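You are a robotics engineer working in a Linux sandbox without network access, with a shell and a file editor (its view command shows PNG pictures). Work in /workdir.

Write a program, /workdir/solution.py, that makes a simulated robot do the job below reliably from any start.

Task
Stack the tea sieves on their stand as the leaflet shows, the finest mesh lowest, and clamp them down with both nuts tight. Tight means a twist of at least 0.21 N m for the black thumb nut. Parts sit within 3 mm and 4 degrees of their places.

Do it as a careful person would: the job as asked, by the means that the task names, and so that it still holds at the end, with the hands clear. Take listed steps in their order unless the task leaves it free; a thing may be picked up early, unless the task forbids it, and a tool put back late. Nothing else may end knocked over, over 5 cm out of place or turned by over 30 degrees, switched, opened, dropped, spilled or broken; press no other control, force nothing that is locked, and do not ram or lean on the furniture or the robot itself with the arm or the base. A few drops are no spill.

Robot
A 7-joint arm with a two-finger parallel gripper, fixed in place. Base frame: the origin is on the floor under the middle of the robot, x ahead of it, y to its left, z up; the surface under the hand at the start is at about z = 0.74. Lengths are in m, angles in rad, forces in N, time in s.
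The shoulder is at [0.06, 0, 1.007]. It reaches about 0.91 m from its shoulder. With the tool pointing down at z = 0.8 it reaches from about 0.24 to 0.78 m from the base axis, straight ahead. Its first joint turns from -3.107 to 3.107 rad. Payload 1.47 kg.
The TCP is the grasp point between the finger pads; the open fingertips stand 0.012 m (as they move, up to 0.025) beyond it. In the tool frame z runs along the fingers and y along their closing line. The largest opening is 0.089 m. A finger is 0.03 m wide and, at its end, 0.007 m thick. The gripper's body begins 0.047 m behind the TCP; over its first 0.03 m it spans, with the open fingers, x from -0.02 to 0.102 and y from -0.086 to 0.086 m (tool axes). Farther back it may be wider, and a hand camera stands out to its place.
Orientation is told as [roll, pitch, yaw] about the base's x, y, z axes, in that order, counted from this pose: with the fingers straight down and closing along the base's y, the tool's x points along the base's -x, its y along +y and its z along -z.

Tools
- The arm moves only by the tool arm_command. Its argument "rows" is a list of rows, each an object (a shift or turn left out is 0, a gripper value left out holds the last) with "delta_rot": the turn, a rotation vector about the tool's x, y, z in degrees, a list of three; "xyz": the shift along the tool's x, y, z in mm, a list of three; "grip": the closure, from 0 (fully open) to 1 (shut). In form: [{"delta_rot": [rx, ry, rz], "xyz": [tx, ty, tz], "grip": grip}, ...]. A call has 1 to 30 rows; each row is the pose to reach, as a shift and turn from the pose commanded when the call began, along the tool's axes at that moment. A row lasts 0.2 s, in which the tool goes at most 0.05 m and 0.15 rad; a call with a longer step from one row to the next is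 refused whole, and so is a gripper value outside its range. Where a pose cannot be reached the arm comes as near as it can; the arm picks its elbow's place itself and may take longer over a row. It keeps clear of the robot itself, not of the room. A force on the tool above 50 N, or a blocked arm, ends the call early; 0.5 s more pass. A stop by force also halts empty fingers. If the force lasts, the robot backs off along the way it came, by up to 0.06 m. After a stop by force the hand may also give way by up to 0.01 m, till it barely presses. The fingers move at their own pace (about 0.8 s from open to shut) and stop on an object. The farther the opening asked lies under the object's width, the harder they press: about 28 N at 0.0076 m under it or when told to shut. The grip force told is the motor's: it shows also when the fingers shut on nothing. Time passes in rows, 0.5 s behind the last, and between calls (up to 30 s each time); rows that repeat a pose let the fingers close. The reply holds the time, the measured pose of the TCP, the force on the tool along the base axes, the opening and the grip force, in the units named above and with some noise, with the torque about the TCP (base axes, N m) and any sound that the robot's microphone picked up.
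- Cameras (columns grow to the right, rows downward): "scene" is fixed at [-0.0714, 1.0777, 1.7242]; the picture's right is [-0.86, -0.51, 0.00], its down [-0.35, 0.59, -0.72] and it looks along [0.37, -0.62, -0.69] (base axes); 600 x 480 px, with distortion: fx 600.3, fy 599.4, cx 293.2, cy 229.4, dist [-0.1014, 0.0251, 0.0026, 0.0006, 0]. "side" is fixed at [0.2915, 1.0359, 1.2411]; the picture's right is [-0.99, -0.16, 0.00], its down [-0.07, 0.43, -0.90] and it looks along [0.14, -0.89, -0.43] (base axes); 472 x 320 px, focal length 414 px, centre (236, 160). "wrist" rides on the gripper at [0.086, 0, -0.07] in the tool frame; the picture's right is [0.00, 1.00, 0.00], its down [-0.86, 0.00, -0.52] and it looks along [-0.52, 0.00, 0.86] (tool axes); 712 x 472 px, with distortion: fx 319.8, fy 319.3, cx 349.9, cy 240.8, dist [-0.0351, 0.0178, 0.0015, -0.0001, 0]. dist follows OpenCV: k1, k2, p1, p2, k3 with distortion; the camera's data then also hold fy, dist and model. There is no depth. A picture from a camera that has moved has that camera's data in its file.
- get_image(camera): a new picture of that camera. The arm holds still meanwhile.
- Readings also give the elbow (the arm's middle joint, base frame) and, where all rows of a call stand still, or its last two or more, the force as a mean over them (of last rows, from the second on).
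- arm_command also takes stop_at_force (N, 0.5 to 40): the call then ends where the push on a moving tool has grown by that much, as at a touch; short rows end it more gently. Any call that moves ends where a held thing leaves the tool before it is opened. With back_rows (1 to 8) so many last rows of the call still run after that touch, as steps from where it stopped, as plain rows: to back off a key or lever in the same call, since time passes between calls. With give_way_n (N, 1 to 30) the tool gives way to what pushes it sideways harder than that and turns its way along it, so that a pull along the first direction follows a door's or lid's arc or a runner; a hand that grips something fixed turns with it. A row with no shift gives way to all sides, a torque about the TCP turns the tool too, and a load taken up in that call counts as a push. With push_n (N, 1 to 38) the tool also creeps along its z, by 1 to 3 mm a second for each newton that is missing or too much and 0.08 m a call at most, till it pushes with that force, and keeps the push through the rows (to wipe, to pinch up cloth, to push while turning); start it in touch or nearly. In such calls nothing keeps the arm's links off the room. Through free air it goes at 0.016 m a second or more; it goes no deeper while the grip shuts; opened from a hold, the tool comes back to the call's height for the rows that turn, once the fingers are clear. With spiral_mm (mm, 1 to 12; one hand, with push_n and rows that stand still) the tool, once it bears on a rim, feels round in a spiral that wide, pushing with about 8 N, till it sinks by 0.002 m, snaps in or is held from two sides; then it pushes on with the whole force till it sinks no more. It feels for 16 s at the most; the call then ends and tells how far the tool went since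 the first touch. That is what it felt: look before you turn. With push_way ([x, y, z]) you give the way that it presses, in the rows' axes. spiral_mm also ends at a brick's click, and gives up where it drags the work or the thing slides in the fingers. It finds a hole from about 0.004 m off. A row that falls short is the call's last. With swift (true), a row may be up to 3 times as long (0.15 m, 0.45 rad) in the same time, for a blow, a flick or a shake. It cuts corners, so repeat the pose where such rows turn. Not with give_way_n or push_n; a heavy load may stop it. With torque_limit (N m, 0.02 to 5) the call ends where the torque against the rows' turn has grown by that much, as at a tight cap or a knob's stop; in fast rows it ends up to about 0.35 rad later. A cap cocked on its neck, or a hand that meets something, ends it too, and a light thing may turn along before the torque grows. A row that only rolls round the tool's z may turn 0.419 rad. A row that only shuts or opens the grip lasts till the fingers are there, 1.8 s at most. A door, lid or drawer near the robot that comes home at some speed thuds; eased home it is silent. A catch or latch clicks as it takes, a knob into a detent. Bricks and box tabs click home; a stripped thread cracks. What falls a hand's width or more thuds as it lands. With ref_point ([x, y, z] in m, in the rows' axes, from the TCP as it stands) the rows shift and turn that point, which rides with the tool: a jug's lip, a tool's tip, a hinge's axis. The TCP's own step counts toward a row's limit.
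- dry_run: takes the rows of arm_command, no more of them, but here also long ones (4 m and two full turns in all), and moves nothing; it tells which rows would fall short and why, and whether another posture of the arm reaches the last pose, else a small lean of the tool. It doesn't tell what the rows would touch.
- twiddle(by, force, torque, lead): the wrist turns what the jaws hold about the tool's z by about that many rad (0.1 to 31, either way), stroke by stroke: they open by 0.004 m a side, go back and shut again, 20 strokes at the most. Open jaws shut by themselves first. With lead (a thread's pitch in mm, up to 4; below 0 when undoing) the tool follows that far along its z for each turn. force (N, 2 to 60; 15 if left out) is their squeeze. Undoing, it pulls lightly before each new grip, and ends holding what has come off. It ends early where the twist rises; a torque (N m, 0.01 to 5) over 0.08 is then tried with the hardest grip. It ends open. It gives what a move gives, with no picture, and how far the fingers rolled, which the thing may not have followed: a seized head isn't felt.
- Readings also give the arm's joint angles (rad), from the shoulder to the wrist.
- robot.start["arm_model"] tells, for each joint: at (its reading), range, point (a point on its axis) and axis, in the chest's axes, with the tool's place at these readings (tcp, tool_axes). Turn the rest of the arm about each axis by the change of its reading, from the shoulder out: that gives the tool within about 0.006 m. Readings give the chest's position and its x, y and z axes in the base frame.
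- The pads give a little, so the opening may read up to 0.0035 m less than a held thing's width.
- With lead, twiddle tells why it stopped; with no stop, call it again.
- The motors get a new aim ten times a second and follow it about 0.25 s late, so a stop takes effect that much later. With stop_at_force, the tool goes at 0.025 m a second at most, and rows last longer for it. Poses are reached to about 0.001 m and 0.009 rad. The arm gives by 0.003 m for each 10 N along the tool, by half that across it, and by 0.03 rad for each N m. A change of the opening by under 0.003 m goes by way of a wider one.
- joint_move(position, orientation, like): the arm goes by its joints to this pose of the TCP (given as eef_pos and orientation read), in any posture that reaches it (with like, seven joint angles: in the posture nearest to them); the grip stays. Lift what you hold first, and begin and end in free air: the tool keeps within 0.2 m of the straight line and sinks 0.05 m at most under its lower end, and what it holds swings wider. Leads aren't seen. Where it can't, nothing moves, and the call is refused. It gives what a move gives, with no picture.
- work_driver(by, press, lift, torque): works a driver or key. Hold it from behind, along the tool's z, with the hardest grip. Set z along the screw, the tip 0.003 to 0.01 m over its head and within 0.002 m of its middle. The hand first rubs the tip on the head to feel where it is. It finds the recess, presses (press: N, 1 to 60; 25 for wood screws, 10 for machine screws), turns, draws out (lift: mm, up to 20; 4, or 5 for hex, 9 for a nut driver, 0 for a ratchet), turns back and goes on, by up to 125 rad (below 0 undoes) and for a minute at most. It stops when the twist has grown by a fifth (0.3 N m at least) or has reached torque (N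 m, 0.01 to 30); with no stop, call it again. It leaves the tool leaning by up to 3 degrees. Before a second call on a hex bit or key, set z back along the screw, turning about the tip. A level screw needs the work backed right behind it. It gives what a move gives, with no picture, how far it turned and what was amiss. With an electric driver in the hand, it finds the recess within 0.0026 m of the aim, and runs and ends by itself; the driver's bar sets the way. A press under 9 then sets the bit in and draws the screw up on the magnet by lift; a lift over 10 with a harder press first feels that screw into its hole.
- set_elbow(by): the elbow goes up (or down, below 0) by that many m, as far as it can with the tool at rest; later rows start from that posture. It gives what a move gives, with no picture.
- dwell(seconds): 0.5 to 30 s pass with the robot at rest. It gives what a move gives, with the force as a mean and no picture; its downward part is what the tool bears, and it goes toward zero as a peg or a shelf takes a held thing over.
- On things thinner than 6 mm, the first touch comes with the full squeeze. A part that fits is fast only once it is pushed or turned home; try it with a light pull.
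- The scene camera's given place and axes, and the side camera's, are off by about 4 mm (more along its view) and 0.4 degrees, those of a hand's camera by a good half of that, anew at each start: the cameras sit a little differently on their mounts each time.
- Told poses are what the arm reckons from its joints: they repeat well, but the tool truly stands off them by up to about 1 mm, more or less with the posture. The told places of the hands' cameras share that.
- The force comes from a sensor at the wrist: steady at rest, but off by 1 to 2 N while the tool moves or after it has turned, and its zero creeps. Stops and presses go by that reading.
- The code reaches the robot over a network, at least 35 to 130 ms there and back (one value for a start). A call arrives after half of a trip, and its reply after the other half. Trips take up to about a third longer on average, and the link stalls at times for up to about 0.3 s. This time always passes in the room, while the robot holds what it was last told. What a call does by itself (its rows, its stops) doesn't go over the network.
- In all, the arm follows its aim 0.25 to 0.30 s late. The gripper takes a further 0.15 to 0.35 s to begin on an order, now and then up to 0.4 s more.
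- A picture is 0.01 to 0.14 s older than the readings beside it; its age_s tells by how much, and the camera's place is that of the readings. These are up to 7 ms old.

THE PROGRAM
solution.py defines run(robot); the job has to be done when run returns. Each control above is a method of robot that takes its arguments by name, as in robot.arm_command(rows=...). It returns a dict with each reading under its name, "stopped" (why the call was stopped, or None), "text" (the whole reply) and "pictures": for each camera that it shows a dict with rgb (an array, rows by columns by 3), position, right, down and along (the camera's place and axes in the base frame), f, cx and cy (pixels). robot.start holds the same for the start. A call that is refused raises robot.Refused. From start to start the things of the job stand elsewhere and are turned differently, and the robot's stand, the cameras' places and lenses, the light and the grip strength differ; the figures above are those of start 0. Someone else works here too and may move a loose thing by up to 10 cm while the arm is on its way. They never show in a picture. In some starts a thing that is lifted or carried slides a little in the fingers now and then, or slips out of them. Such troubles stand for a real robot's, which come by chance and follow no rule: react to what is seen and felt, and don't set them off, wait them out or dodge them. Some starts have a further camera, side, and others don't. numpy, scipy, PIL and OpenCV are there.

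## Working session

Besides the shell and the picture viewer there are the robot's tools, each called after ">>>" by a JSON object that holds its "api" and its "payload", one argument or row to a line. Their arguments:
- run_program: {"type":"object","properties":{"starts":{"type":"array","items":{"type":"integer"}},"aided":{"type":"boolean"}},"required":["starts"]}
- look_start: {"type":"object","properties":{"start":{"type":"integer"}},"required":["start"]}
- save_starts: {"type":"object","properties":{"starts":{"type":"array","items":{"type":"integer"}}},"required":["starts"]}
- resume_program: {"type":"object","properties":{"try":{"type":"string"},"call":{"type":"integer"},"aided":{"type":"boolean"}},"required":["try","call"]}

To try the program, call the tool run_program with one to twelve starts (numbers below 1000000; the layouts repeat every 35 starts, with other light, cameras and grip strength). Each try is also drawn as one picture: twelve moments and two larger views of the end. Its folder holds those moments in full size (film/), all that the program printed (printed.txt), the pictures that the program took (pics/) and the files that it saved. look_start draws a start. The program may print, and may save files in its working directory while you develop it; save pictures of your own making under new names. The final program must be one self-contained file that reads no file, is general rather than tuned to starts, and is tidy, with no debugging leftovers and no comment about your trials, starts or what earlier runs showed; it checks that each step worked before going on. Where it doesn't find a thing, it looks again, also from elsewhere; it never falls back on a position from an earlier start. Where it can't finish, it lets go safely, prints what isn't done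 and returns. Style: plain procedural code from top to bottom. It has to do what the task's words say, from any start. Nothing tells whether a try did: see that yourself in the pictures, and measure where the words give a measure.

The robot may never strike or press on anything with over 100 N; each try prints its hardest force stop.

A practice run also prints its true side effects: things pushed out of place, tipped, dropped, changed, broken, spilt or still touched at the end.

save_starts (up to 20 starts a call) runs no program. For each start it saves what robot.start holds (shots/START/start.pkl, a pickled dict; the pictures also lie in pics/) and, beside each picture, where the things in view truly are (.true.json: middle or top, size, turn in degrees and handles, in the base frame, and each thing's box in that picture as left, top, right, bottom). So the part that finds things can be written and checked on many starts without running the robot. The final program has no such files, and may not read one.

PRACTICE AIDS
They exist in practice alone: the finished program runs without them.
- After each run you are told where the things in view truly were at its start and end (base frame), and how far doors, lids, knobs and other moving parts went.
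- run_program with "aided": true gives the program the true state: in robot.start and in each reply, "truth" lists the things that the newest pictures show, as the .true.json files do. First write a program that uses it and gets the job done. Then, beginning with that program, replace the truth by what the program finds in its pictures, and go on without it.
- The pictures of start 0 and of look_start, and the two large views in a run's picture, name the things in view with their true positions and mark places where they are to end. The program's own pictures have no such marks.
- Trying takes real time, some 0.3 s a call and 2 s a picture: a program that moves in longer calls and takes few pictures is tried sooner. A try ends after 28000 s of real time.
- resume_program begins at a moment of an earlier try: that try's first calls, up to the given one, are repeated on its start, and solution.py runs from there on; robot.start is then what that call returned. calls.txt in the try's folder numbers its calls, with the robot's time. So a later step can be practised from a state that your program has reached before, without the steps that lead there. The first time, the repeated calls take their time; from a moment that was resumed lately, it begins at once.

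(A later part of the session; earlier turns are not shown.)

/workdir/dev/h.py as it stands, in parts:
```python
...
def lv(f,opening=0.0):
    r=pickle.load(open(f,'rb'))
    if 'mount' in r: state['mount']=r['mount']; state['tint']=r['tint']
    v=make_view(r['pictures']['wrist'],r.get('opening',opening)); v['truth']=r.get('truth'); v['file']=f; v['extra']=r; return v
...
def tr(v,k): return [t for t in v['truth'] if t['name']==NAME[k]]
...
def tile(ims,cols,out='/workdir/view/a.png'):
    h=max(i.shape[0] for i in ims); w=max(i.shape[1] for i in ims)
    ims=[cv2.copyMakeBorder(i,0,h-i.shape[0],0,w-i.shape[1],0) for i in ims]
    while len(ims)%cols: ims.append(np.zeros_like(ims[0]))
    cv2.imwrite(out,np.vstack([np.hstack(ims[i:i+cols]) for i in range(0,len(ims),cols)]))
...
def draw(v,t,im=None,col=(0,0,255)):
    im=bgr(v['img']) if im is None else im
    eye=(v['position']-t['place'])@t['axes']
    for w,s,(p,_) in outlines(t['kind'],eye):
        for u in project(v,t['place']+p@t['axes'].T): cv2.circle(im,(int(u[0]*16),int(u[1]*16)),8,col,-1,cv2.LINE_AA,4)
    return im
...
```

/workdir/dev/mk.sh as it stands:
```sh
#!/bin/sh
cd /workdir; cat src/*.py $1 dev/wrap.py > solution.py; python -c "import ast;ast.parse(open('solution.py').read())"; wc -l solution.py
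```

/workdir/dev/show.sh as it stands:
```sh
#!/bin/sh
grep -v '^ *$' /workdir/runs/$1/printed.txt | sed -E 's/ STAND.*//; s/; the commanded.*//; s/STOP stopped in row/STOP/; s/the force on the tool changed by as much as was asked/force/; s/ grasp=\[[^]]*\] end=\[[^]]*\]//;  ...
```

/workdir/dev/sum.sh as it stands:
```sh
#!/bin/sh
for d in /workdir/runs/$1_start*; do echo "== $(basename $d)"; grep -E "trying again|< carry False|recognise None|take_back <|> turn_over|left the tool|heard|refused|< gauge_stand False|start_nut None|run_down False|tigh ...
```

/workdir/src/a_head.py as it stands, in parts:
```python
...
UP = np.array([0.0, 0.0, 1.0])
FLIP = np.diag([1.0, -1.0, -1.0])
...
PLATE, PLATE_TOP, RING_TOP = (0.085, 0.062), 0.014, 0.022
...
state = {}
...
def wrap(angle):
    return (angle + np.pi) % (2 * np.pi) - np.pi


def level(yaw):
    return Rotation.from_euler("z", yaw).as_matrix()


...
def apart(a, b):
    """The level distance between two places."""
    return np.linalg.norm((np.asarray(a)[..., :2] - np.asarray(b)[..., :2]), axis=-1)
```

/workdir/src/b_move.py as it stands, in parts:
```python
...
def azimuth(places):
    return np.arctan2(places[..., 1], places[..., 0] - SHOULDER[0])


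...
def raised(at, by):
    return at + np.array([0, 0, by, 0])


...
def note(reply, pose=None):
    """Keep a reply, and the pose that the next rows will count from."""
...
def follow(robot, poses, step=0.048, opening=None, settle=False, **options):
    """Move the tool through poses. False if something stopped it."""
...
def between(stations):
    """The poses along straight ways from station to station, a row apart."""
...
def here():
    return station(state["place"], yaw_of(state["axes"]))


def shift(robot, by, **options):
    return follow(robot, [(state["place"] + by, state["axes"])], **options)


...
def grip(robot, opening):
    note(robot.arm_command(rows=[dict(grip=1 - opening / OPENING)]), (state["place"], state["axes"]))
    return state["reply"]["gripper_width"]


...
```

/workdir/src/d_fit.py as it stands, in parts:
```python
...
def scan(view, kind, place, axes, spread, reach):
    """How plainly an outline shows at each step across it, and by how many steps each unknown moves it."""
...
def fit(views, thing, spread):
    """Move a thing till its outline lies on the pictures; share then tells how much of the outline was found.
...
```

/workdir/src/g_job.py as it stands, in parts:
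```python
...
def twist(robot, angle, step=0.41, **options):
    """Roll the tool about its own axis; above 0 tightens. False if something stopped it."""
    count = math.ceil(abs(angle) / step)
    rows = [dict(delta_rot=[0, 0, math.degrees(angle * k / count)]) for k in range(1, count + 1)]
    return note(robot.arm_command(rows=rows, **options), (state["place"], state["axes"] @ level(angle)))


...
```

```bash
cd /workdir; dev/sum.sh 029 | cut -c1-170 | awk '/^==/{n=0} n++<22'
```

```text
== 029_start16
== 029_start17
< search <blue [0.5624 0.2362 0.768 ] yaw=0.0 tilt=0.0 sh=0.79> TRUE [[0.562, 0.234, 0.754] yaw=128.0 tilt=0]
> turn_over  <plan bar pinch=[-0.07  0.    0.  ] grasp=[0.244  0.3031 0.777  1.7031] end=[0.0454 0.4998 0.819  1.5708] seat=False cost=4.15>
< carry False  cpu=0.1
The bar isn't in its place yet; trying again.
< search <bar [0.1138 0.5019 0.768 ] yaw=1.5 tilt=0.0 sh=1.00> TRUE [[0.115, 0.502, 0.754] yaw=2.0 tilt=0]
== 029_start18
< search <green [ 0.6224 -0.0777  0.768 ] yaw=0.0 tilt=0.0 sh=0.75> TRUE [[0.624, -0.078, 0.754] yaw=-39.0 tilt=0]
== 029_start19
#108 t=166.7 arm_c 7  pos=[0.3286 0.533  0.8171] w=0.0000 STOP stopped in row 7: the held thing left the tool
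< carry False  cpu=0.0
The red isn't in its place yet; trying again.
< search <red [0.3544 0.5109 0.768 ] yaw=0.0 tilt=0.0 sh=0.72> TRUE [[0.356, 0.51, 0.754] yaw=-147.0 tilt=0]
#171 t=266.7 arm_c 18  pos=[0.2197 0.6149 0.8183] w=0.0000 STOP stopped in row 8: the held thing left the tool
< carry False  cpu=0.0
The bar isn't in its place yet; trying again.
< search <bar on its side [0.1799 0.6335 0.762 ] yaw=-29.6 tilt=0.0 sh=0.96> TRUE [[0.186, 0.642, 0.751] yaw=150.0 tilt=90]
> turn_over  <plan bar on its side pinch=[0.041 0.023 1.571] grasp=[0.228  0.6337 0.77   0.2552] end=[0.1552 0.5519 0.812  1.5708] seat=False cost=2.75>
< carry False  cpu=0.1
The bar isn't in its place yet; trying again.
< search <bar upside down [0.1761 0.5897 0.75  ] yaw=80.6 tilt=0.0 sh=0.97> TRUE [[0.178, 0.59, 0.754] yaw=80.0 tilt=180]
> turn_over  <plan bar upside down pinch=[0 0 0] grasp=[ 0.1773  0.5902  0.766  -0.0302] end=[0.1552 0.5519 0.808  1.5708] seat=False cost=2.75>
< carry False  cpu=0.1
The bar isn't in its place yet; trying again.
< search <bar [0.1495 0.552  0.768 ] yaw=170.9 tilt=0.0 sh=1.00> TRUE [[0.151, 0.553, 0.754] yaw=171.0 tilt=0]
== 029_start20
< recognise None TRUE [[0.413, 0.245, 0.754] yaw=-104.0 tilt=0]
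== 029_start21
< search <blue [0.588  0.2198 0.768 ] yaw=0.0 tilt=0.0 sh=0.78> TRUE [[0.588, 0.219, 0.754] yaw=176.0 tilt=0]
== 029_start22
< search <yellow [0.5317 0.3189 0.768 ] yaw=0.0 tilt=0.0 sh=0.81> TRUE [[0.532, 0.319, 0.754] yaw=35.0 tilt=0]
== 029_start23
#79 t=129.9 arm_c 24  pos=[0.182  0.6433 0.816 ] w=0.0000 STOP stopped in row 7: the held thing left the tool
< carry False  cpu=0.0
The green isn't in its place yet; trying again.
< search <green [0.2062 0.7355 0.768 ] yaw=0.0 tilt=0.0 sh=1.00> TRUE [[0.207, 0.735, 0.754] yaw=51.0 tilt=0]
#140 t=237.4 arm_c 25  pos=[0.1262 0.5759 0.8184] w=0.0000 STOP stopped in row 10: the held thing left the tool
< carry False  cpu=0.0
The lid isn't in its place yet; trying again.
< search <lid [0.0875 0.6192 0.764 ] yaw=0.0 tilt=0.0 sh=1.00> TRUE [[0.088, 0.619, 0.752] yaw=-17.0 tilt=0]
< on_stack None TRUE [[0.401, 0.492, 0.929] yaw=134.0 tilt=0]
The bar isn't in its place yet; trying again.
< search None TRUE [[0.401, 0.492, 0.929] yaw=134.0 tilt=0]
Not done: bar, first nut, second nut, tightening
== 029_start24
< search <blue [0.6019 0.2666 0.768 ] yaw=0.0 tilt=0.0 sh=0.83> TRUE [[0.602, 0.266, 0.754] yaw=130.0 tilt=0]
#126 t=215.5 arm_c 23  pos=[0.304  0.4046 0.8163] w=0.0000 STOP stopped in row 11: the held thing left the tool
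< carry False  cpu=0.0
The red isn't in its place yet; trying again.
< search <red [0.361 0.527 0.768] yaw=0.0 tilt=0.0 sh=1.00> TRUE [[0.362, 0.527, 0.754] yaw=123.0 tilt=0]
< tighten False  cpu=0.1
< tighten False  cpu=0.1
< tighten False  cpu=0.1
== 029_start25
== 029_start26
#78 t=130.6 arm_c 29  pos=[0.2157 0.5676 0.8161] w=0.0000 STOP stopped in row 9: the held thing left the tool
< carry False  cpu=0.0
The green isn't in its place yet; trying again.
< search <green [0.1971 0.6816 0.768 ] yaw=0.0 tilt=0.0 sh=0.89> TRUE [[0.196, 0.682, 0.754] yaw=-93.0 tilt=0]
< search <red [0.3117 0.5011 0.7572] yaw=-0.2 tilt=8.0 sh=0.79> TRUE [[0.315, 0.502, 0.754] yaw=138.0 tilt=0]
== 029_start3
< recognise None TRUE [[0.673, 0.279, 0.754] yaw=151.0 tilt=0]
< search <red [0.1875 0.5609 0.768 ] yaw=0.0 tilt=0.0 sh=0.99> TRUE [[0.189, 0.561, 0.754] yaw=153.0 tilt=0]
> turn_over  <plan bar pinch=[-0.07  0.    0.  ] grasp=[0.1825 0.3996 0.777  1.9474] end=[ 0.6172  0.0559  0.819  -1.5708] seat=False cost=1.17>
< carry False  cpu=0.1
The bar isn't in its place yet; trying again.
< make_plan None  cpu=1.1
< search <bar [0.6088 0.1267 0.768 ] yaw=95.5 tilt=0.0 sh=1.00> TRUE [[0.611, 0.126, 0.754] yaw=95.0 tilt=0]
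< on_stack None TRUE [[0.321, 0.431, 0.911] yaw=135.0 tilt=0]
The bar isn't in its place yet; trying again.
< search <bar [0.3929 0.6442 0.7623] yaw=147.9 tilt=23.8 sh=0.62> TRUE [[0.321, 0.431, 0.911] yaw=135.0 tilt=0]
< make_plan None  cpu=1.2
< search <bar [0.3924 0.6441 0.7614] yaw=148.1 tilt=23.6 sh=0.61> TRUE [[0.321, 0.431, 0.911] yaw=135.0 tilt=0]
< make_plan None  cpu=1.2
< search <bar [0.3922 0.6438 0.7621] yaw=148.1 tilt=23.6 sh=0.61> TRUE [[0.321, 0.431, 0.911] yaw=135.0 tilt=0]
< make_plan None  cpu=1.1
< search <bar [0.3929 0.6444 0.7609] yaw=148.1 tilt=23.4 sh=0.61> TRUE [[0.321, 0.431, 0.911] yaw=135.0 tilt=0]
< make_plan None  cpu=1.2
< search <bar [0.3923 0.6439 0.7619] yaw=148.1 tilt=23.9 sh=0.63> TRUE [[0.321, 0.431, 0.911] yaw=135.0 tilt=0]
< make_plan None  cpu=0.8
< search <bar [0.3932 0.6446 0.7613] yaw=147.9 tilt=23.8 sh=0.62> TRUE [[0.321, 0.431, 0.911] yaw=135.0 tilt=0]
< make_plan None  cpu=1.1
```

```bash
cd /workdir; dev/show.sh 029_start23 | awk '/^> stack  bar/{f=1} f' | head -75 | grep -v -E "image$" | cut -c1-180
```

```text
> stack  bar
> gauge_stand 
#162 t=272.2 arm_c 2  pos=[0.3884 0.5057 1.059 ] w=0.0399 F=[-0.1  0.2 -0.6] Mz=-0.010 j7=-1.37  
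#163 t=275.9 joint 0  pos=[0.3594 0.5085 1.0595] w=0.0399 F=[ 0.1  0.6 -0.3] Mz=0.000 j7=1.129  
#164 t=278.0 arm_c 3  pos=[0.3594 0.5088 0.9859] w=0.0000 F=[-0.1  0.7 -0.4] Mz=0.000 j7=1.129  
#166 t=284.6 arm_c 28  pos=[0.4192 0.5023 0.9853] w=0.0000 F=[-0.2 -0.1 -0.3] Mz=-0.020 j7=-1.965  
< gauge_stand True <stand [0.3893 0.505  0.933 ] yaw=134.0 tilt=0.0 sh=0.93> TRUE [[0.39, 0.505, 0.836] yaw=-46.0 tilt=0] cpu=0.2
> pick_up  bar 0
< make_plan <plan bar pinch=[0 0 0] seat=True cost=0.10>
#168 t=286.4 arm_c 2  pos=[0.4187 0.5018 1.059 ] w=0.0000 F=[ 0.  -0.1 -0.8] Mz=0.010 j7=-1.977  
#169 t=290.7 joint 0  pos=[0.257  0.3915 1.0598] w=0.0000 F=[ 0.1  0.2 -0.4] Mz=0.000 j7=1.044  
#170 t=292.6 arm_c 6  pos=[0.2572 0.3913 0.8372] w=0.0399 F=[ 0.   0.8 -0.4] Mz=0.000 j7=1.063  
< recognise <bar [0.277  0.3921 0.768 ] yaw=0.8 tilt=0.0 sh=0.79> TRUE [[0.296, 0.392, 0.754] yaw=-179.0 tilt=0]
#172 t=293.8 arm_c 1  pos=[0.2771 0.392  0.8037] w=0.0399 F=[-0.2  0.3 -0.1] Mz=-0.010 j7=1.073  
#173 t=295.9 arm_c 7 {'stop_at_force': 6} pos=[0.2768 0.3925 0.7776] w=0.0399 F=[-0.3  0.1  0.1] Mz=0.000 j7=1.065  
#174 t=297.4 arm_c 1  pos=[0.2768 0.3926 0.7777] w=0.0219 F=[-0.4  0.3  0.3] Mz=0.010 j7=1.065  
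< pick_up <plan bar pinch=[0 0 0] seat=True cost=0.10>
> carry  <plan bar pinch=[0 0 0] seat=True cost=0.10>
#175 t=300.8 arm_c 13  pos=[0.2634 0.3839 0.8196] w=0.0219 F=[ 0.1  0.  -0.8] Mz=0.010 j7=1.88  
< in_hand <bar [0.    0.    0.009] yaw=0.0 tilt=0.0 sh=-1.00> world=[0.2632 0.3843 0.8107] TRUE [[0.277, 0.371, 0.796] yaw=134.0 tilt=0]
#177 t=303.5 arm_c 9  pos=[0.3891 0.506  0.968 ] w=0.0219 F=[-1.6  1.3 -0.7] Mz=-0.010 j7=1.782  
< carry True
> lower_in  <plan bar pinch=[0 0 0] seat=True cost=0.10>
< track_stand True share=0.40 <stand [0.3893 0.505  0.933 ] yaw=134.0 tilt=0.0 sh=0.93> TRUE [[0.39, 0.505, 0.836] yaw=-46.0 tilt=0] cpu=0.0
< in_hand <bar [0.    0.    0.009] yaw=0.0 tilt=0.0 sh=-1.00> world=[0.3888 0.5066 0.9587] TRUE [[0.402, 0.493, 0.944] yaw=133.0 tilt=0]
#179 t=304.8 arm_c 2  pos=[0.389  0.506  0.9558] w=0.0219 F=[-1.7  2.2 -0.7] Mz=0.000 j7=1.782  
#180 t=306.7 arm_c 15 {'stop_at_force': 5} pos=[0.3885 0.5059 0.9526] w=0.0219 F=[-1.1  1.   0.5] Mz=0.010 j7=1.787 STOP 6: force
#181 t=307.8 arm_c 2  pos=[0.3886 0.5056 0.9626] w=0.0219 F=[-1.8  1.4 -0.6] Mz=0.000 j7=1.772  
< track_stand True share=0.42 <stand [0.3893 0.505  0.933 ] yaw=134.0 tilt=0.0 sh=0.93> TRUE [[0.39, 0.505, 0.836] yaw=-46.0 tilt=0] cpu=0.0
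< in_hand <bar [0.    0.    0.009] yaw=0.0 tilt=0.0 sh=-1.00> world=[0.3885 0.5062 0.9536] TRUE [[0.402, 0.492, 0.939] yaw=134.0 tilt=0]
#183 t=309.1 arm_c 2  pos=[0.3888 0.5055 0.9556] w=0.0219 F=[-1.6  1.7 -0.3] Mz=0.010 j7=1.773  
#184 t=310.9 arm_c 15 {'stop_at_force': 5} pos=[0.389  0.506  0.9529] w=0.0219 F=[-1.1  1.3 -0.2] Mz=-0.020 j7=1.777 STOP 6: force
#185 t=312.0 arm_c 2  pos=[0.3885 0.5056 0.9635] w=0.0219 F=[-1.9  1.9 -0.7] Mz=0.000 j7=1.775  
< track_stand True share=0.42 <stand [0.3893 0.505  0.933 ] yaw=134.0 tilt=0.0 sh=0.93> TRUE [[0.39, 0.505, 0.836] yaw=-46.0 tilt=0] cpu=0.0
< in_hand <bar [0.    0.    0.009] yaw=0.0 tilt=0.0 sh=-1.00> world=[0.3882 0.506  0.9543] TRUE [[0.402, 0.492, 0.94] yaw=134.0 tilt=0]
#187 t=313.3 arm_c 2  pos=[0.3897 0.5066 0.9554] w=0.0219 F=[-2.8  2.1 -0.3] Mz=-0.060 j7=1.773  
#188 t=315.2 arm_c 15 {'stop_at_force': 5} pos=[0.3897 0.5065 0.9526] w=0.0219 F=[-2.4  2.  -0.2] Mz=-0.020 j7=1.775 STOP 6: force
#189 t=316.3 arm_c 2  pos=[0.3894 0.5062 0.9615] w=0.0219 F=[-2.5  2.6 -1.7] Mz=0.010 j7=1.77  
< track_stand True share=0.42 <stand [0.3893 0.505  0.933 ] yaw=134.0 tilt=0.0 sh=0.93> TRUE [[0.39, 0.505, 0.836] yaw=-46.0 tilt=0] cpu=0.1
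< in_hand <bar [0.    0.    0.009] yaw=0.0 tilt=0.0 sh=-1.00> world=[0.3894 0.5069 0.9526] TRUE [[0.403, 0.493, 0.938] yaw=134.0 tilt=0]
#191 t=317.7 arm_c 2  pos=[0.3885 0.5057 0.9555] w=0.0219 F=[-1.9  2.2 -0.1] Mz=0.010 j7=1.778  
#192 t=319.6 arm_c 15 {'stop_at_force': 5} pos=[0.3887 0.5057 0.9527] w=0.0219 F=[-1.1  0.7  0. ] Mz=-0.020 j7=1.784 STOP 6: force
#193 t=320.7 arm_c 2  pos=[0.3882 0.5053 0.9628] w=0.0219 F=[-1.9  2.5 -1.6] Mz=0.020 j7=1.778  
< track_stand True share=0.38 <stand [0.3893 0.505  0.933 ] yaw=134.0 tilt=0.0 sh=0.93> TRUE [[0.39, 0.505, 0.836] yaw=-46.0 tilt=0] cpu=0.0
< in_hand <bar [0.    0.    0.009] yaw=0.0 tilt=0.0 sh=-1.00> world=[0.3879 0.5055 0.9539] TRUE [[0.401, 0.492, 0.939] yaw=134.0 tilt=0]
#195 t=322.0 arm_c 2  pos=[0.3878 0.5045 0.9568] w=0.0219 F=[-3.9  4.3  0.7] Mz=0.010 j7=1.777  
#196 t=324.0 arm_c 15 {'stop_at_force': 5} pos=[0.388  0.5048 0.9524] w=0.0219 F=[-1.2  0.9 -0.4] Mz=-0.010 j7=1.784 STOP 7: force
#197 t=325.2 arm_c 2  pos=[0.3876 0.5046 0.9627] w=0.0219 F=[-0.6  0.1 -0.8] Mz=-0.020 j7=1.784  
< track_stand True share=0.38 <stand [0.3893 0.505  0.933 ] yaw=134.0 tilt=0.0 sh=0.93> TRUE [[0.39, 0.505, 0.836] yaw=-46.0 tilt=0] cpu=0.0
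< in_hand <bar [0.    0.    0.009] yaw=0.0 tilt=0.0 sh=-1.00> world=[0.3874 0.5052 0.9536] TRUE [[0.401, 0.491, 0.939] yaw=134.0 tilt=0]
#199 t=326.5 arm_c 2  pos=[0.3898 0.5067 0.9547] w=0.0219 F=[-1.3  0.8 -1.3] Mz=0.010 j7=1.78  
#200 t=328.2 arm_c 15 {'stop_at_force': 5} pos=[0.3901 0.5072 0.9526] w=0.0219 F=[-0.5  0.9  0.6] Mz=0.000 j7=1.782 STOP 5: force
#201 t=329.3 arm_c 2  pos=[0.3897 0.5066 0.9627] w=0.0219 F=[-2.   1.3 -0.8] Mz=-0.060 j7=1.782  
< track_stand True share=0.42 <stand [0.3893 0.505  0.933 ] yaw=134.0 tilt=0.0 sh=0.93> TRUE [[0.39, 0.505, 0.836] yaw=-46.0 tilt=0] cpu=0.0
< in_hand <bar [0.    0.    0.009] yaw=0.0 tilt=0.0 sh=-1.00> world=[0.3895 0.507  0.9538] TRUE [[0.403, 0.493, 0.939] yaw=134.0 tilt=0]
#203 t=330.7 arm_c 2  pos=[0.3875 0.5044 0.9544] w=0.0219 F=[-1.2  1.6 -1.1] Mz=0.000 j7=1.78  
#204 t=332.5 arm_c 15 {'stop_at_force': 5} pos=[0.3877 0.5049 0.9526] w=0.0219 F=[-0.7  0.6  0. ] Mz=0.010 j7=1.784 STOP 6: force
#205 t=333.6 arm_c 2  pos=[0.3875 0.5047 0.9624] w=0.0219 F=[ 0.   0.3 -1.1] Mz=0.000 j7=1.784  
#206 t=336.4 arm_c 9 {'stop_at_force': 4} pos=[0.3879 0.5051 0.9525] w=0.0219 F=[0.2 0.2 0.7] Mz=-0.010 j7=1.784 STOP 9: force
< lower_in None
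#207 t=337.9 arm_c 1  pos=[0.3879 0.5051 0.9525] w=0.0399 F=[0.1 0.2 0.2] Mz=0.010 j7=1.784  
#208 t=339.2 arm_c 3  pos=[0.3876 0.5046 1.0026] w=0.0399 F=[-0.1  0.1  0. ] Mz=-0.010 j7=1.785  
> check_seat  bar
```

```bash
cd /workdir; dev/show.sh 029_start24 | awk '/^> tighten/{f=1} f' | head -40 | cut -c1-250; grep -h -A3 "ROLLED" runs/029_start16/printed.txt | grep -E "ROLLED|twidd" | cut -c1-260
```

```text
> tighten  1 0.25
#280 t=521.2 arm_c 29  pos=[0.4099 0.3894 0.9731] w=0.0439 F=[-1.4 -1.3  1.2] Mz=0.010 j7=-0.738  
#281 t=522.9 arm_c 5 {'stop_at_force': 6} pos=[0.4095 0.3896 0.9549] w=0.0439 F=[0.2 0.1 0. ] Mz=0.000 j7=-0.745  
ROLLED 4.695 4
#282 t=550.5 twidd 0 {'by': 6.283185307179586, 'torque': 0.25, 'lead': 1.25} pos=[0.41   0.3895 0.9544] w=0.0412 F=[ 0.  -0.4  0.6] Mz=0.000 j7=0.325 STOP the twist at the wrist rose to the torque ask
< tighten True
> tighten  -1 0.25
#283 t=553.0 arm_c 9  pos=[0.504  0.2962 0.9738] w=0.0439 F=[0.3 0.  0.7] Mz=-0.010 j7=-0.759  
#284 t=554.6 arm_c 5 {'stop_at_force': 6} pos=[0.5034 0.2962 0.9543] w=0.0439 F=[0.2 0.  0. ] Mz=0.010 j7=-0.756  
ROLLED 2.793 3
#285 t=579.7 twidd 0 {'by': 6.283185307179586, 'torque': 0.25, 'lead': 1.25} pos=[0.5026 0.2961 0.954 ] w=0.0412 F=[-0.3  0.1  0.3] Mz=0.000 j7=0.822 STOP it turns too hard, or the strokes slip, at ab
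ROLLED 0.017 2
#286 t=592.5 twidd 0 {'by': 6.283185307179586, 'torque': 0.25, 'lead': 1.25} pos=[0.5026 0.2963 0.9539] w=0.0412 F=[-0.4 -0.1  0.5] Mz=0.010 j7=1.115 STOP the twist at the wrist rose to the torque ask
< tighten True
> tighten  1 0.5
#287 t=597.1 arm_c 20  pos=[0.4101 0.3902 0.9729] w=0.0439 F=[0.  0.5 0. ] Mz=0.000 j7=-0.745  
#288 t=598.8 arm_c 5 {'stop_at_force': 6} pos=[0.4102 0.3892 0.9545] w=0.0439 F=[ 0.  -0.2  0.4] Mz=0.000 j7=-0.74  
ROLLED 0.175 2
#289 t=611.2 twidd 0 {'by': 6.283185307179586, 'torque': 0.5, 'lead': 1.25} pos=[0.4101 0.3895 0.9544] w=0.0412 F=[-0.2 -0.2  0. ] Mz=0.000 j7=-0.497 STOP the twist at the wrist rose to the torque ask
< tighten True
> tighten  -1 0.5
#290 t=613.0 arm_c 5  pos=[0.5028 0.2953 0.9728] w=0.0439 F=[-0.3 -0.1  0.2] Mz=-0.010 j7=-0.759  
#291 t=614.6 arm_c 5 {'stop_at_force': 6} pos=[0.503  0.2959 0.954 ] w=0.0439 F=[-0.2  0.2 -0.2] Mz=0.000 j7=-0.756  
ROLLED 6.283 5
#292 t=647.7 twidd 0 {'by': 6.283185307179586, 'torque': 0.5, 'lead': 1.25} pos=[0.5031 0.296  0.9537] w=0.0436 F=[-0.2  0.   0.3] Mz=0.000 j7=1.312  
ROLLED 6.283 8
#293 t=707.0 twidd 0 {'by': 6.283185307179586, 'torque': 0.5, 'lead': 1.25} pos=[0.503  0.2963 0.951 ] w=0.0456 F=[-0.2  0.1  0.1] Mz=-0.010 j7=1.433  
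< tighten False
> tighten  -1 0.5
#294 t=712.0 arm_c 22  pos=[0.5034 0.2966 0.9737] w=0.0445 F=[ 0.1  0.2 -0.2] Mz=0.000 j7=-0.747  
#295 t=713.7 arm_c 5 {'stop_at_force': 6} pos=[0.5034 0.2965 0.9553] w=0.0445 F=[0.  0.2 0.1] Mz=0.000 j7=-0.742  
ROLLED 6.283 6
#296 t=755.4 twidd 0 {'by': 6.283185307179586, 'torque': 0.5, 'lead': 1.25} pos=[0.5028 0.2949 0.9526] w=0.0456 F=[ 0.2  0.1 -0.2] Mz=0.000 j7=2.461  
ROLLED 6.283 6
#297 t=803.7 twidd 0 {'by': 6.283185307179586, 'torque': 0.5, 'lead': 1.25} pos=[0.5031 0.2957 0.9506] w=0.0445 F=[ 0.4  0.2 -0.4] Mz=-0.010 j7=2.618  
< tighten False
> tighten  1 0.55
#298 t=810.4 arm_c 30  pos=[0.4193 0.3798 1.0003] w=0.0445 F=[-0.2  0.1  0.3] Mz=-0.010 j7=-0.428  
#299 t=811.8 arm_c 4  pos=[0.4101 0.3895 0.9739] w=0.0445 F=[0.1 0.6 0.1] Mz=-0.010 j7=-0.747  
#300 t=813.4 arm_c 5 {'stop_at_force': 6} pos=[0.4101 0.3887 0.9552] w=0.0445 F=[-0.3  0.  -0.4] Mz=0.000 j7=-0.742  
  ROLLED 6.283 3
  #253 t=460.4 twidd 0 {'by': 6.283185307179586, 'torque': 0.25, 'lead': 1.25} pos=[0.4988 0.1485 0.9532] w=0.0408 F=[ 1.1 -1.2 -0.7] Mz=0.010 j7=2.335  
  ROLLED 0.82 2
  #254 t=485.2 twidd 0 {'by': 6.283185307179586, 'torque': 0.25, 'lead': 1.25} pos=[0.4987 0.1484 0.9529] w=0.0408 F=[0.7 0.1 0.2] Mz=0.010 j7=-0.824 STOP the twist at the wrist rose to the torque asked for 
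  ROLLED 3.421 4
  #257 t=516.4 twidd 0 {'by': 6.283185307179586, 'torque': 0.25, 'lead': 1.25} pos=[0.3767 0.0984 0.9537] w=0.0408 F=[-0.3 -0.1  0. ] Mz=0.000 j7=-0.831 STOP the twist at the wrist rose to the torque asked for 
  ROLLED 0.279 2
  #260 t=533.3 twidd 0 {'by': 6.283185307179586, 'torque': 0.5, 'lead': 1.25} pos=[0.5003 0.1496 0.9548] w=0.0411 F=[0.  0.3 0. ] Mz=-0.010 j7=-0.429 STOP the twist at the wrist rose to the torque asked for 
  ROLLED 1.553 2
  #263 t=556.8 twidd 0 {'by': 6.283185307179586, 'torque': 0.5, 'lead': 1.25} pos=[0.3762 0.0982 0.9542] w=0.0432 F=[-0.4  0.3  0.5] Mz=-0.010 j7=0.051 STOP the twist at the wrist rose to the torque asked for 
  ROLLED 0.367 2
  #266 t=574.1 twidd 0 {'by': 6.283185307179586, 'torque': 0.55, 'lead': 1.25} pos=[0.499  0.1486 0.955 ] w=0.0460 F=[-0.3  0.7 -0.3] Mz=0.010 j7=-0.328 STOP the twist at the wrist rose to the torque asked for 
  ROLLED 4.014 5
  #269 t=616.6 twidd 0 {'by': 6.283185307179586, 'torque': 0.55, 'lead': 1.25} pos=[0.3758 0.0982 0.953 ] w=0.0445 F=[-0.6  0.6  1. ] Mz=-0.010 j7=0.29 STOP the twist at the wrist rose to the torque asked for 
```

```bash
cd /workdir; grep -h -E "ROLLED|twidd" runs/029_start24/printed.txt | tail -12 | sed -E 's/ pos=.*Mz=/ /' | cut -c1-260 | paste - - | cut -c1-250; grep -h "too hard" runs/029_start*/printed.txt | sed 's/.*STOP//' ; for d in runs/029_start*; do echo $d $(grep -h ROLLED $d/printed.txt | awk '{print $2}'); done; cat dev/exp4.py; ls runs/029_start23/v1[67]*.pkl
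```

```text
  ROLLED 6.283 6	  #296 t=755.4 twidd 0 {'by': 6.283185307179586, 'torque': 0.5, 'lead': 1.25} 0.000 j7=2.461  
  ROLLED 6.283 6	  #297 t=803.7 twidd 0 {'by': 6.283185307179586, 'torque': 0.5, 'lead': 1.25} -0.010 j7=2.618  
  ROLLED 0.332 2	  #301 t=827.0 twidd 0 {'by': 6.283185307179586, 'torque': 0.55, 'lead': 1.25} 0.000 j7=-0.354 STOP the twist at the wrist rose to the torque asked for 
  ROLLED 6.283 3	  #304 t=855.1 twidd 0 {'by': 6.283185307179586, 'torque': 0.55, 'lead': 1.25} 0.000 j7=2.337  
  ROLLED 6.283 5	  #305 t=898.5 twidd 0 {'by': 6.283185307179586, 'torque': 0.55, 'lead': 1.25} 0.000 j7=1.984  
  ROLLED 3.997 4	  #308 t=937.6 twidd 0 {'by': 6.283185307179586, 'torque': 0.55, 'lead': 1.25} -0.010 j7=-0.08 STOP the twist at the wrist rose to the torque asked for 
 it turns too hard, or the strokes slip, at about 0.24 N m 
 it turns too hard, or the strokes slip, at about 0.23 N m 
 it turns too hard, or the strokes slip, at about 0.24 N m 
runs/029_start16 6.283 0.82 3.421 0.279 1.553 0.367 4.014
runs/029_start17 4.677 2.793 0.017 0.017 1.361 0.175 0.506
runs/029_start18 4.677 3.526 0.157 1.082 0.332 0.017
runs/029_start19 4.66 3.526 0.017 4.555 0.175 0.349
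runs/029_start20 4.66 3.543 0.017 4.538 0.192 0.367
runs/029_start21 4.677 2.793 0.262 0.803 0.611 0.681
runs/029_start22 4.625 3.508 0.157 4.555 0.349 0.349
runs/029_start23
runs/029_start24 4.695 2.793 0.017 0.175 6.283 6.283 6.283 6.283 0.332 6.283 6.283 3.997
runs/029_start25 4.712 2.251 0.017 0.175 2.059 0.367 0.192
runs/029_start26 4.433 3.683 0.454 0.471 0.698 0.541
runs/029_start3
_N=['sieve pan']+[c+' test sieve' for c in 'black yellow green blue red'.split()]+['sieve lid','clamp bar']
def show(robot,tag):
    look(robot); T={t['name']:t for t in _D['truth']}; S=np.array(T['sieve stand']['centre'])
    print('TRUTH',tag,' '.join(('%2.0f,%2.0f'%tuple((np.array(T[n]['centre'])-S)[:2]*1000) if n in T else '     ')+' |' for n in _N),S,T['sieve stand']['yaw'],T['sieve stand']['tilt'],T['sieve stand']['foot_top_z'],[t['centre'] for t in _D['truth'] if 'nut' in t['name'] and t['centre'][2]>.9],state['reply']['eef_pos'],state['reply']['ft_force'])
_twist,_grip=twist,grip
def twist(robot,*a,**k):
    r=_twist(robot,*a,**k); show(robot,'twist'); return r
def grip(robot,o):
    r=_grip(robot,o); show(robot,'grip%d'%(o>0)); return r
def run(robot):
    state.clear(); state.update(mount=np.zeros(3), parts=[], done=[], nuts={}, stack=RING_TOP)
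    note(robot.start); show(robot,'start')
    r=np.array([0.4286,0.31]); state['stand']=dict(kind='stand',place=np.array([0.38,0.351,0.933]),axes=level(np.radians(-40)))
    state['stand']['place'][:2]=r-ROD*state['stand']['axes'][:2,0]
    state['nuts'][1]=start_nut(robot,dict(heading=yaw_of(state['axes']),rod=1)); show(robot,'started')
    run_down(robot,1); let_go(robot,'nut')
runs/029_start23/v161.pkl
runs/029_start23/v165.pkl
runs/029_start23/v167.pkl
runs/029_start23/v171.pkl
runs/029_start23/v176.pkl
runs/029_start23/v178.pkl
```

```bash
cd /workdir; cat > dev/t46.py <<'EOF'
from h import *
ims=[]
for f in sys.argv[1:]:
    v=lv(f); t=tr(v,'bar')[0]; c=np.array([*t['centre'][:2],t['foot_top_z'][1]]); A=level(np.radians(t['yaw']))
    x=fit([v],dict(kind='bar',place=c,axes=A),(.002,.002,0.001,0,0,.02)); a,_=scan(v,'bar',x['place'],x['axes'],np.zeros(6),10)
    print(f,x['place']-c,x['share'],[round(fit([v],dict(kind='bar',place=c+A[:,0]*d,axes=A),(.005,.005,0,0,0,.08))['share'],2) for d in (-.02,-.01,.01,.02)]); print(a.argmax(1)-10); print((a.max(1)*100).astype(int))
    ims.append(draw(v,x))
tile(ims,2)
EOF
grep -n -m1 "on_stack None" -B3 runs/029_start3/printed.txt | cut -c1-150; dev/show.sh 029_start23 | grep "<bar" | head -3; python dev/t46.py runs/029_start23/v171.pkl runs/029_start23/v176.pkl
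```

```text
414-  > check_seat  bar
415-    #219 image
416-    < track_stand True share=0.64 <stand [0.3206 0.4308 0.933 ] yaw=134.8 tilt=0.0 sh=0.67> TRUE [[0.321, 0.431, 0.836] yaw=-45.0 tilt=0] cpu=0.0
417:    < on_stack None TRUE [[0.321, 0.431, 0.911] yaw=135.0 tilt=0] STAND [[0.321, 0.431, 0.836] yaw=-45.0 tilt=0] cpu=0.1
<bar [0.2952 0.3924 0.768 ] yaw=0.8 tilt=0.0 sh=1.00>
< recognise <bar [0.277  0.3921 0.768 ] yaw=0.8 tilt=0.0 sh=0.79> TRUE [[0.296, 0.392, 0.754] yaw=-179.0 tilt=0]
< in_hand <bar [0.    0.    0.009] yaw=0.0 tilt=0.0 sh=-1.00> world=[0.2632 0.3843 0.8107] TRUE [[0.277, 0.371, 0.796] yaw=134.0 tilt=0]
runs/029_start23/v171.pkl [-0.      0.0004 -0.0008] 1.0 [0.87, 1.0, 0.84, 0.68]
[ 0  0  0 -1 -1 -1 -1  0 -1 -1 -1 -1 -1 -1  0  0  0  0  0  0  0  0  0  0  0  0  0  0  0  0  0 -1 -1  0  0  0  0  0  0  1  0 -1  0  0 -1 -2 -2 -1 -2 -2 -1 -1  0  0  0]
[ 93  92  90  93  97  99 103 102  95  87  76  76  77  70  61  63  60  59  60  62  63  66  72  70  71  73  73  75  56  60  67  68  68  71  71  70  64  58  56  45  35  41  47  47  49  48  53  60  70
  78  85  87  90  91  90]
runs/029_start23/v176.pkl [-0.0004 -0.0004 -0.0003] 0.7894736842105263 [0.75, 0.79, 0.26, 0.26]
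[10 10  9 10 10 10 -2  0 -1 -1 -1 -1 -1 -1 -1  0 -1 -1 -1  0  0 -1  0  0  1  2  1  2  2  1  2  1  1  1  1  1  1  1]
[ 1  2  1  1  0  2  2 14 19 32 33 40 40 52 48 51 53 57 55 55 52 42 31 20 12  0 65 65 68 68 69 68 72 67 57 53 62 66]
```

View /workdir/view/a.png

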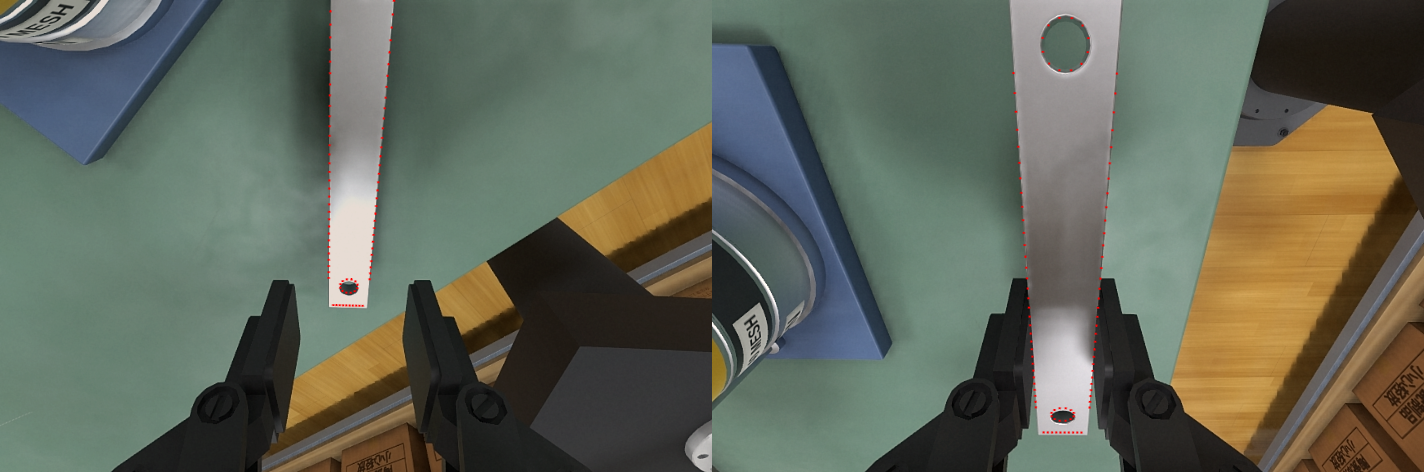

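```bash
cd /workdir; cat > dev/exp7.py <<'EOF'

def nut_truth(robot, xy):
    r = robot.get_image(camera="wrist")
    T = [t for t in r['truth'] if 'nut' in t['name']]
    t = min(T, key=lambda t: apart(t['centre'], xy)); S=[x for x in r['truth'] if 'stand' in x['name']]
    return t, S[0]['yaw'] if S else None
def run(robot):
    state.clear(); state.update(mount=np.zeros(3), parts=[], done=[], nuts={}, stack=RING_TOP)
    note(robot.start); grip(robot, 0.046); shift(robot, UP*0.045, settle=True)
    for xy in XY:
        at = np.array([*xy, 0.954, -1.2])
        follow(robot, between([here(), raised(at, 0.045)]), settle=True)
        t, _ = nut_truth(robot, xy); h = azimuth(at) - at[3]; h += wrap(6*(np.radians(t['yaw'])-h))/6
        follow(robot, [(at[:3]+UP*0.02, level(h)@FLIP), (at[:3], level(h)@FLIP)], settle=True)
        grip(robot, 0.0)
        for k in range(22):
            twist(robot, 0.03 if k < 10 else 0.06); r = robot.dwell(seconds=0.5)
            t, sy = nut_truth(robot, xy) if k % 3 == 2 else ({'yaw': ''}, '')
            print('CURVE', k, 'tool yaw %.1f' % np.degrees(r['orientation'][2]), 'Mz', r['moment'][2], 'w', r['gripper_width'], 'gf', r['grip_force'], 'F', r['ft_force'], t['yaw'], sy)
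            if abs(r['moment'][2]) > 0.7: break
        twist(robot, -0.05); grip(robot, 0.046); shift(robot, UP*0.045, settle=True)
XY = [(0.503, 0.296), (0.4098, 0.3895)]
EOF
dev/mk.sh dev/exp7.py
```

```text
1403 solution.py
```

>>> {"api": "resume_program", "payload": {
  "try": "runs/029_start24",
  "call": 286,
  "aided": true
}}

```text
start 24: the program ran to its end; ended at 707 s after 118 calls; force stops 0; side effects: none; picture: runs/030_start24/film.png
truly, at the start (base frame, m): sieve stand middle [0.456, 0.343, 0.836], turned -45.0 degrees; sieve pan middle [0.847, 0.196, 0.754], turned 109.0 degrees; black test sieve middle [0.257, 0.392, 0.754], turned -15.0 degrees; yellow test sieve middle [0.551, 0.094, 0.754], turned -142.0 degrees; green test sieve middle [0.275, 0.639, 0.754], turned -138.0 degrees; blue test sieve middle [0.602, 0.266, 0.754], turned 130.0 degrees; red test sieve middle [0.378, 0.555, 0.754], turned 124.0 degrees; sieve lid middle [0.115, 0.486, 0.752], turned -151.0 degrees; clamp bar middle [0.37, 0.241, 0.754], turned 126.0 degrees; black thumb nut middle [0.7, 0.128, 0.75], turned -59.0 degrees; black thumb nut middle [0.525, -0.003, 0.75], turned 132.0 degrees
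truly, at the end (base frame, m): sieve stand middle [0.456, 0.343, 0.836], turned -45.0 degrees; sieve pan middle [0.456, 0.343, 0.77], turned 138.0 degrees; black test sieve middle [0.457, 0.343, 0.792], turned -61.0 degrees; yellow test sieve middle [0.456, 0.343, 0.814], turned -97.0 degrees; green test sieve middle [0.457, 0.343, 0.836], turned -168.0 degrees; blue test sieve middle [0.456, 0.343, 0.858], turned 101.0 degrees; red test sieve middle [0.455, 0.344, 0.88], turned 123.0 degrees; sieve lid middle [0.455, 0.344, 0.9], turned 149.0 degrees; clamp bar middle [0.456, 0.344, 0.911], turned 135.0 degrees; black thumb nut middle [0.503, 0.296, 0.935], turned 120.0 degrees; black thumb nut middle [0.409, 0.39, 0.935], turned -42.0 degrees; sieve leaflet middle [0.503, 0.726, 0.873], turned -38.0 degrees
```

```bash
cd /workdir; grep -h CURVE runs/030_start24/printed.txt
```

```text
CURVE 0 tool yaw -90.4 Mz 0.15 w 0.0268 gf 23.9 F [1.7, 1.0, 0.0]  
CURVE 1 tool yaw -92.3 Mz 0.04 w 0.0268 gf 24.4 F [-1.0, -0.9, 0.5]  
CURVE 2 tool yaw -94.1 Mz 0.13 w 0.0268 gf 23.9 F [-1.6, -0.9, 1.2] 146.0 -45.0
CURVE 3 tool yaw -95.6 Mz 0.2 w 0.0268 gf 23.6 F [0.5, 0.7, 0.1]  
CURVE 4 tool yaw -97.4 Mz 0.09 w 0.0268 gf 23.8 F [1.1, 0.8, 0.3]  
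CURVE 5 tool yaw -99.3 Mz 0.13 w 0.0268 gf 23.7 F [-0.6, -0.7, 0.9] 141.0 -45.0
CURVE 6 tool yaw -101.0 Mz 0.1 w 0.0268 gf 23.7 F [1.6, 1.0, 0.0]  
CURVE 7 tool yaw -102.5 Mz 0.08 w 0.0268 gf 23.7 F [-1.7, -1.1, 1.0]  
CURVE 8 tool yaw -104.3 Mz 0.11 w 0.0268 gf 23.4 F [1.2, 0.0, 0.3] 136.0 -45.0
CURVE 9 tool yaw -106.1 Mz 0.15 w 0.0268 gf 24.0 F [-0.9, -0.6, 1.5]  
CURVE 10 tool yaw -109.3 Mz 0.23 w 0.0268 gf 23.8 F [-0.1, 0.9, 0.3]  
CURVE 11 tool yaw -112.8 Mz 0.18 w 0.0268 gf 24.1 F [-0.2, -0.1, 0.6] 128.0 -45.0
CURVE 12 tool yaw -116.3 Mz 0.0 w 0.0268 gf 24.0 F [0.1, -0.4, 0.5]  
CURVE 13 tool yaw -119.7 Mz -0.02 w 0.0268 gf 24.3 F [0.2, -0.4, 0.3]  
CURVE 14 tool yaw -122.6 Mz 0.29 w 0.0272 gf 24.1 F [0.7, -0.1, 0.3] 120.0 -45.0
CURVE 15 tool yaw -126.3 Mz 0.26 w 0.0279 gf 23.6 F [-0.3, -0.9, 0.4]  
CURVE 16 tool yaw -129.8 Mz 0.32 w 0.0289 gf 23.9 F [-0.1, -0.1, 0.5]  
CURVE 17 tool yaw -133.3 Mz 0.31 w 0.0296 gf 23.6 F [-0.4, -0.5, 0.3] 120.0 -45.0
CURVE 18 tool yaw -136.7 Mz 0.32 w 0.03 gf 23.2 F [-0.7, -0.3, 0.4]  
CURVE 19 tool yaw -140.3 Mz 0.32 w 0.0304 gf 24.7 F [-0.3, 0.1, 0.5]  
CURVE 20 tool yaw -143.8 Mz 0.07 w 0.0308 gf 24.3 F [0.4, 0.0, 0.2] 120.0 -45.0
CURVE 21 tool yaw -147.3 Mz 0.17 w 0.0308 gf 24.3 F [-0.3, -0.2, 0.5]  
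CURVE 0 tool yaw -89.4 Mz 0.06 w 0.0268 gf 24.0 F [1.0, 0.6, 0.1]  
CURVE 1 tool yaw -91.0 Mz 0.21 w 0.0268 gf 23.9 F [0.2, -0.5, 0.4]  
CURVE 2 tool yaw -92.7 Mz 0.32 w 0.0272 gf 23.8 F [-0.1, 0.0, 0.2] -31.0 -45.0
CURVE 3 tool yaw -94.3 Mz 0.23 w 0.0272 gf 24.1 F [0.3, -0.2, 0.0]  
CURVE 4 tool yaw -96.2 Mz 0.14 w 0.0272 gf 23.9 F [0.5, -0.3, 0.2]  
CURVE 5 tool yaw -97.8 Mz 0.13 w 0.0272 gf 24.5 F [0.6, -0.3, 0.2] -36.0 -45.0
CURVE 6 tool yaw -99.5 Mz 0.12 w 0.0272 gf 24.3 F [0.6, -0.6, 0.2]  
CURVE 7 tool yaw -101.2 Mz 0.23 w 0.0272 gf 24.0 F [0.4, -0.5, 0.2]  
CURVE 8 tool yaw -102.8 Mz 0.22 w 0.0276 gf 23.9 F [0.4, -0.4, 0.3] -40.0 -45.0
CURVE 9 tool yaw -104.6 Mz 0.18 w 0.0276 gf 23.8 F [1.0, 0.2, 0.0]  
CURVE 10 tool yaw -108.2 Mz 0.28 w 0.0283 gf 23.8 F [-0.9, -0.4, 0.1]  
CURVE 11 tool yaw -111.6 Mz 0.2 w 0.0293 gf 24.2 F [0.4, 0.3, 0.2] -41.0 -45.0
CURVE 12 tool yaw -115.2 Mz 0.24 w 0.0296 gf 24.0 F [0.0, -0.2, 0.1]  
CURVE 13 tool yaw -118.9 Mz 0.14 w 0.03 gf 23.9 F [0.1, -0.1, 0.4]  
CURVE 14 tool yaw -122.3 Mz 0.06 w 0.0304 gf 23.5 F [-0.3, -1.1, 0.1] -42.0 -45.0
CURVE 15 tool yaw -125.7 Mz 0.08 w 0.0308 gf 23.4 F [0.1, -0.3, 0.4]  
CURVE 16 tool yaw -129.2 Mz -0.01 w 0.0308 gf 23.9 F [0.1, -0.2, 0.2]  
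CURVE 17 tool yaw -132.5 Mz 0.01 w 0.0308 gf 23.7 F [0.2, -0.4, 0.4] -42.0 -45.0
CURVE 18 tool yaw -136.0 Mz -0.06 w 0.0308 gf 23.6 F [0.4, -0.4, 0.5]  
CURVE 19 tool yaw -139.6 Mz 0.11 w 0.0304 gf 24.4 F [-0.4, 0.1, 0.6]  
CURVE 20 tool yaw -143.0 Mz 0.04 w 0.0304 gf 24.2 F [0.1, -0.2, 0.6] -42.0 -45.0
CURVE 21 tool yaw -146.7 Mz 0.0 w 0.03 gf 24.0 F [-0.2, 0.1, 0.5]  
```

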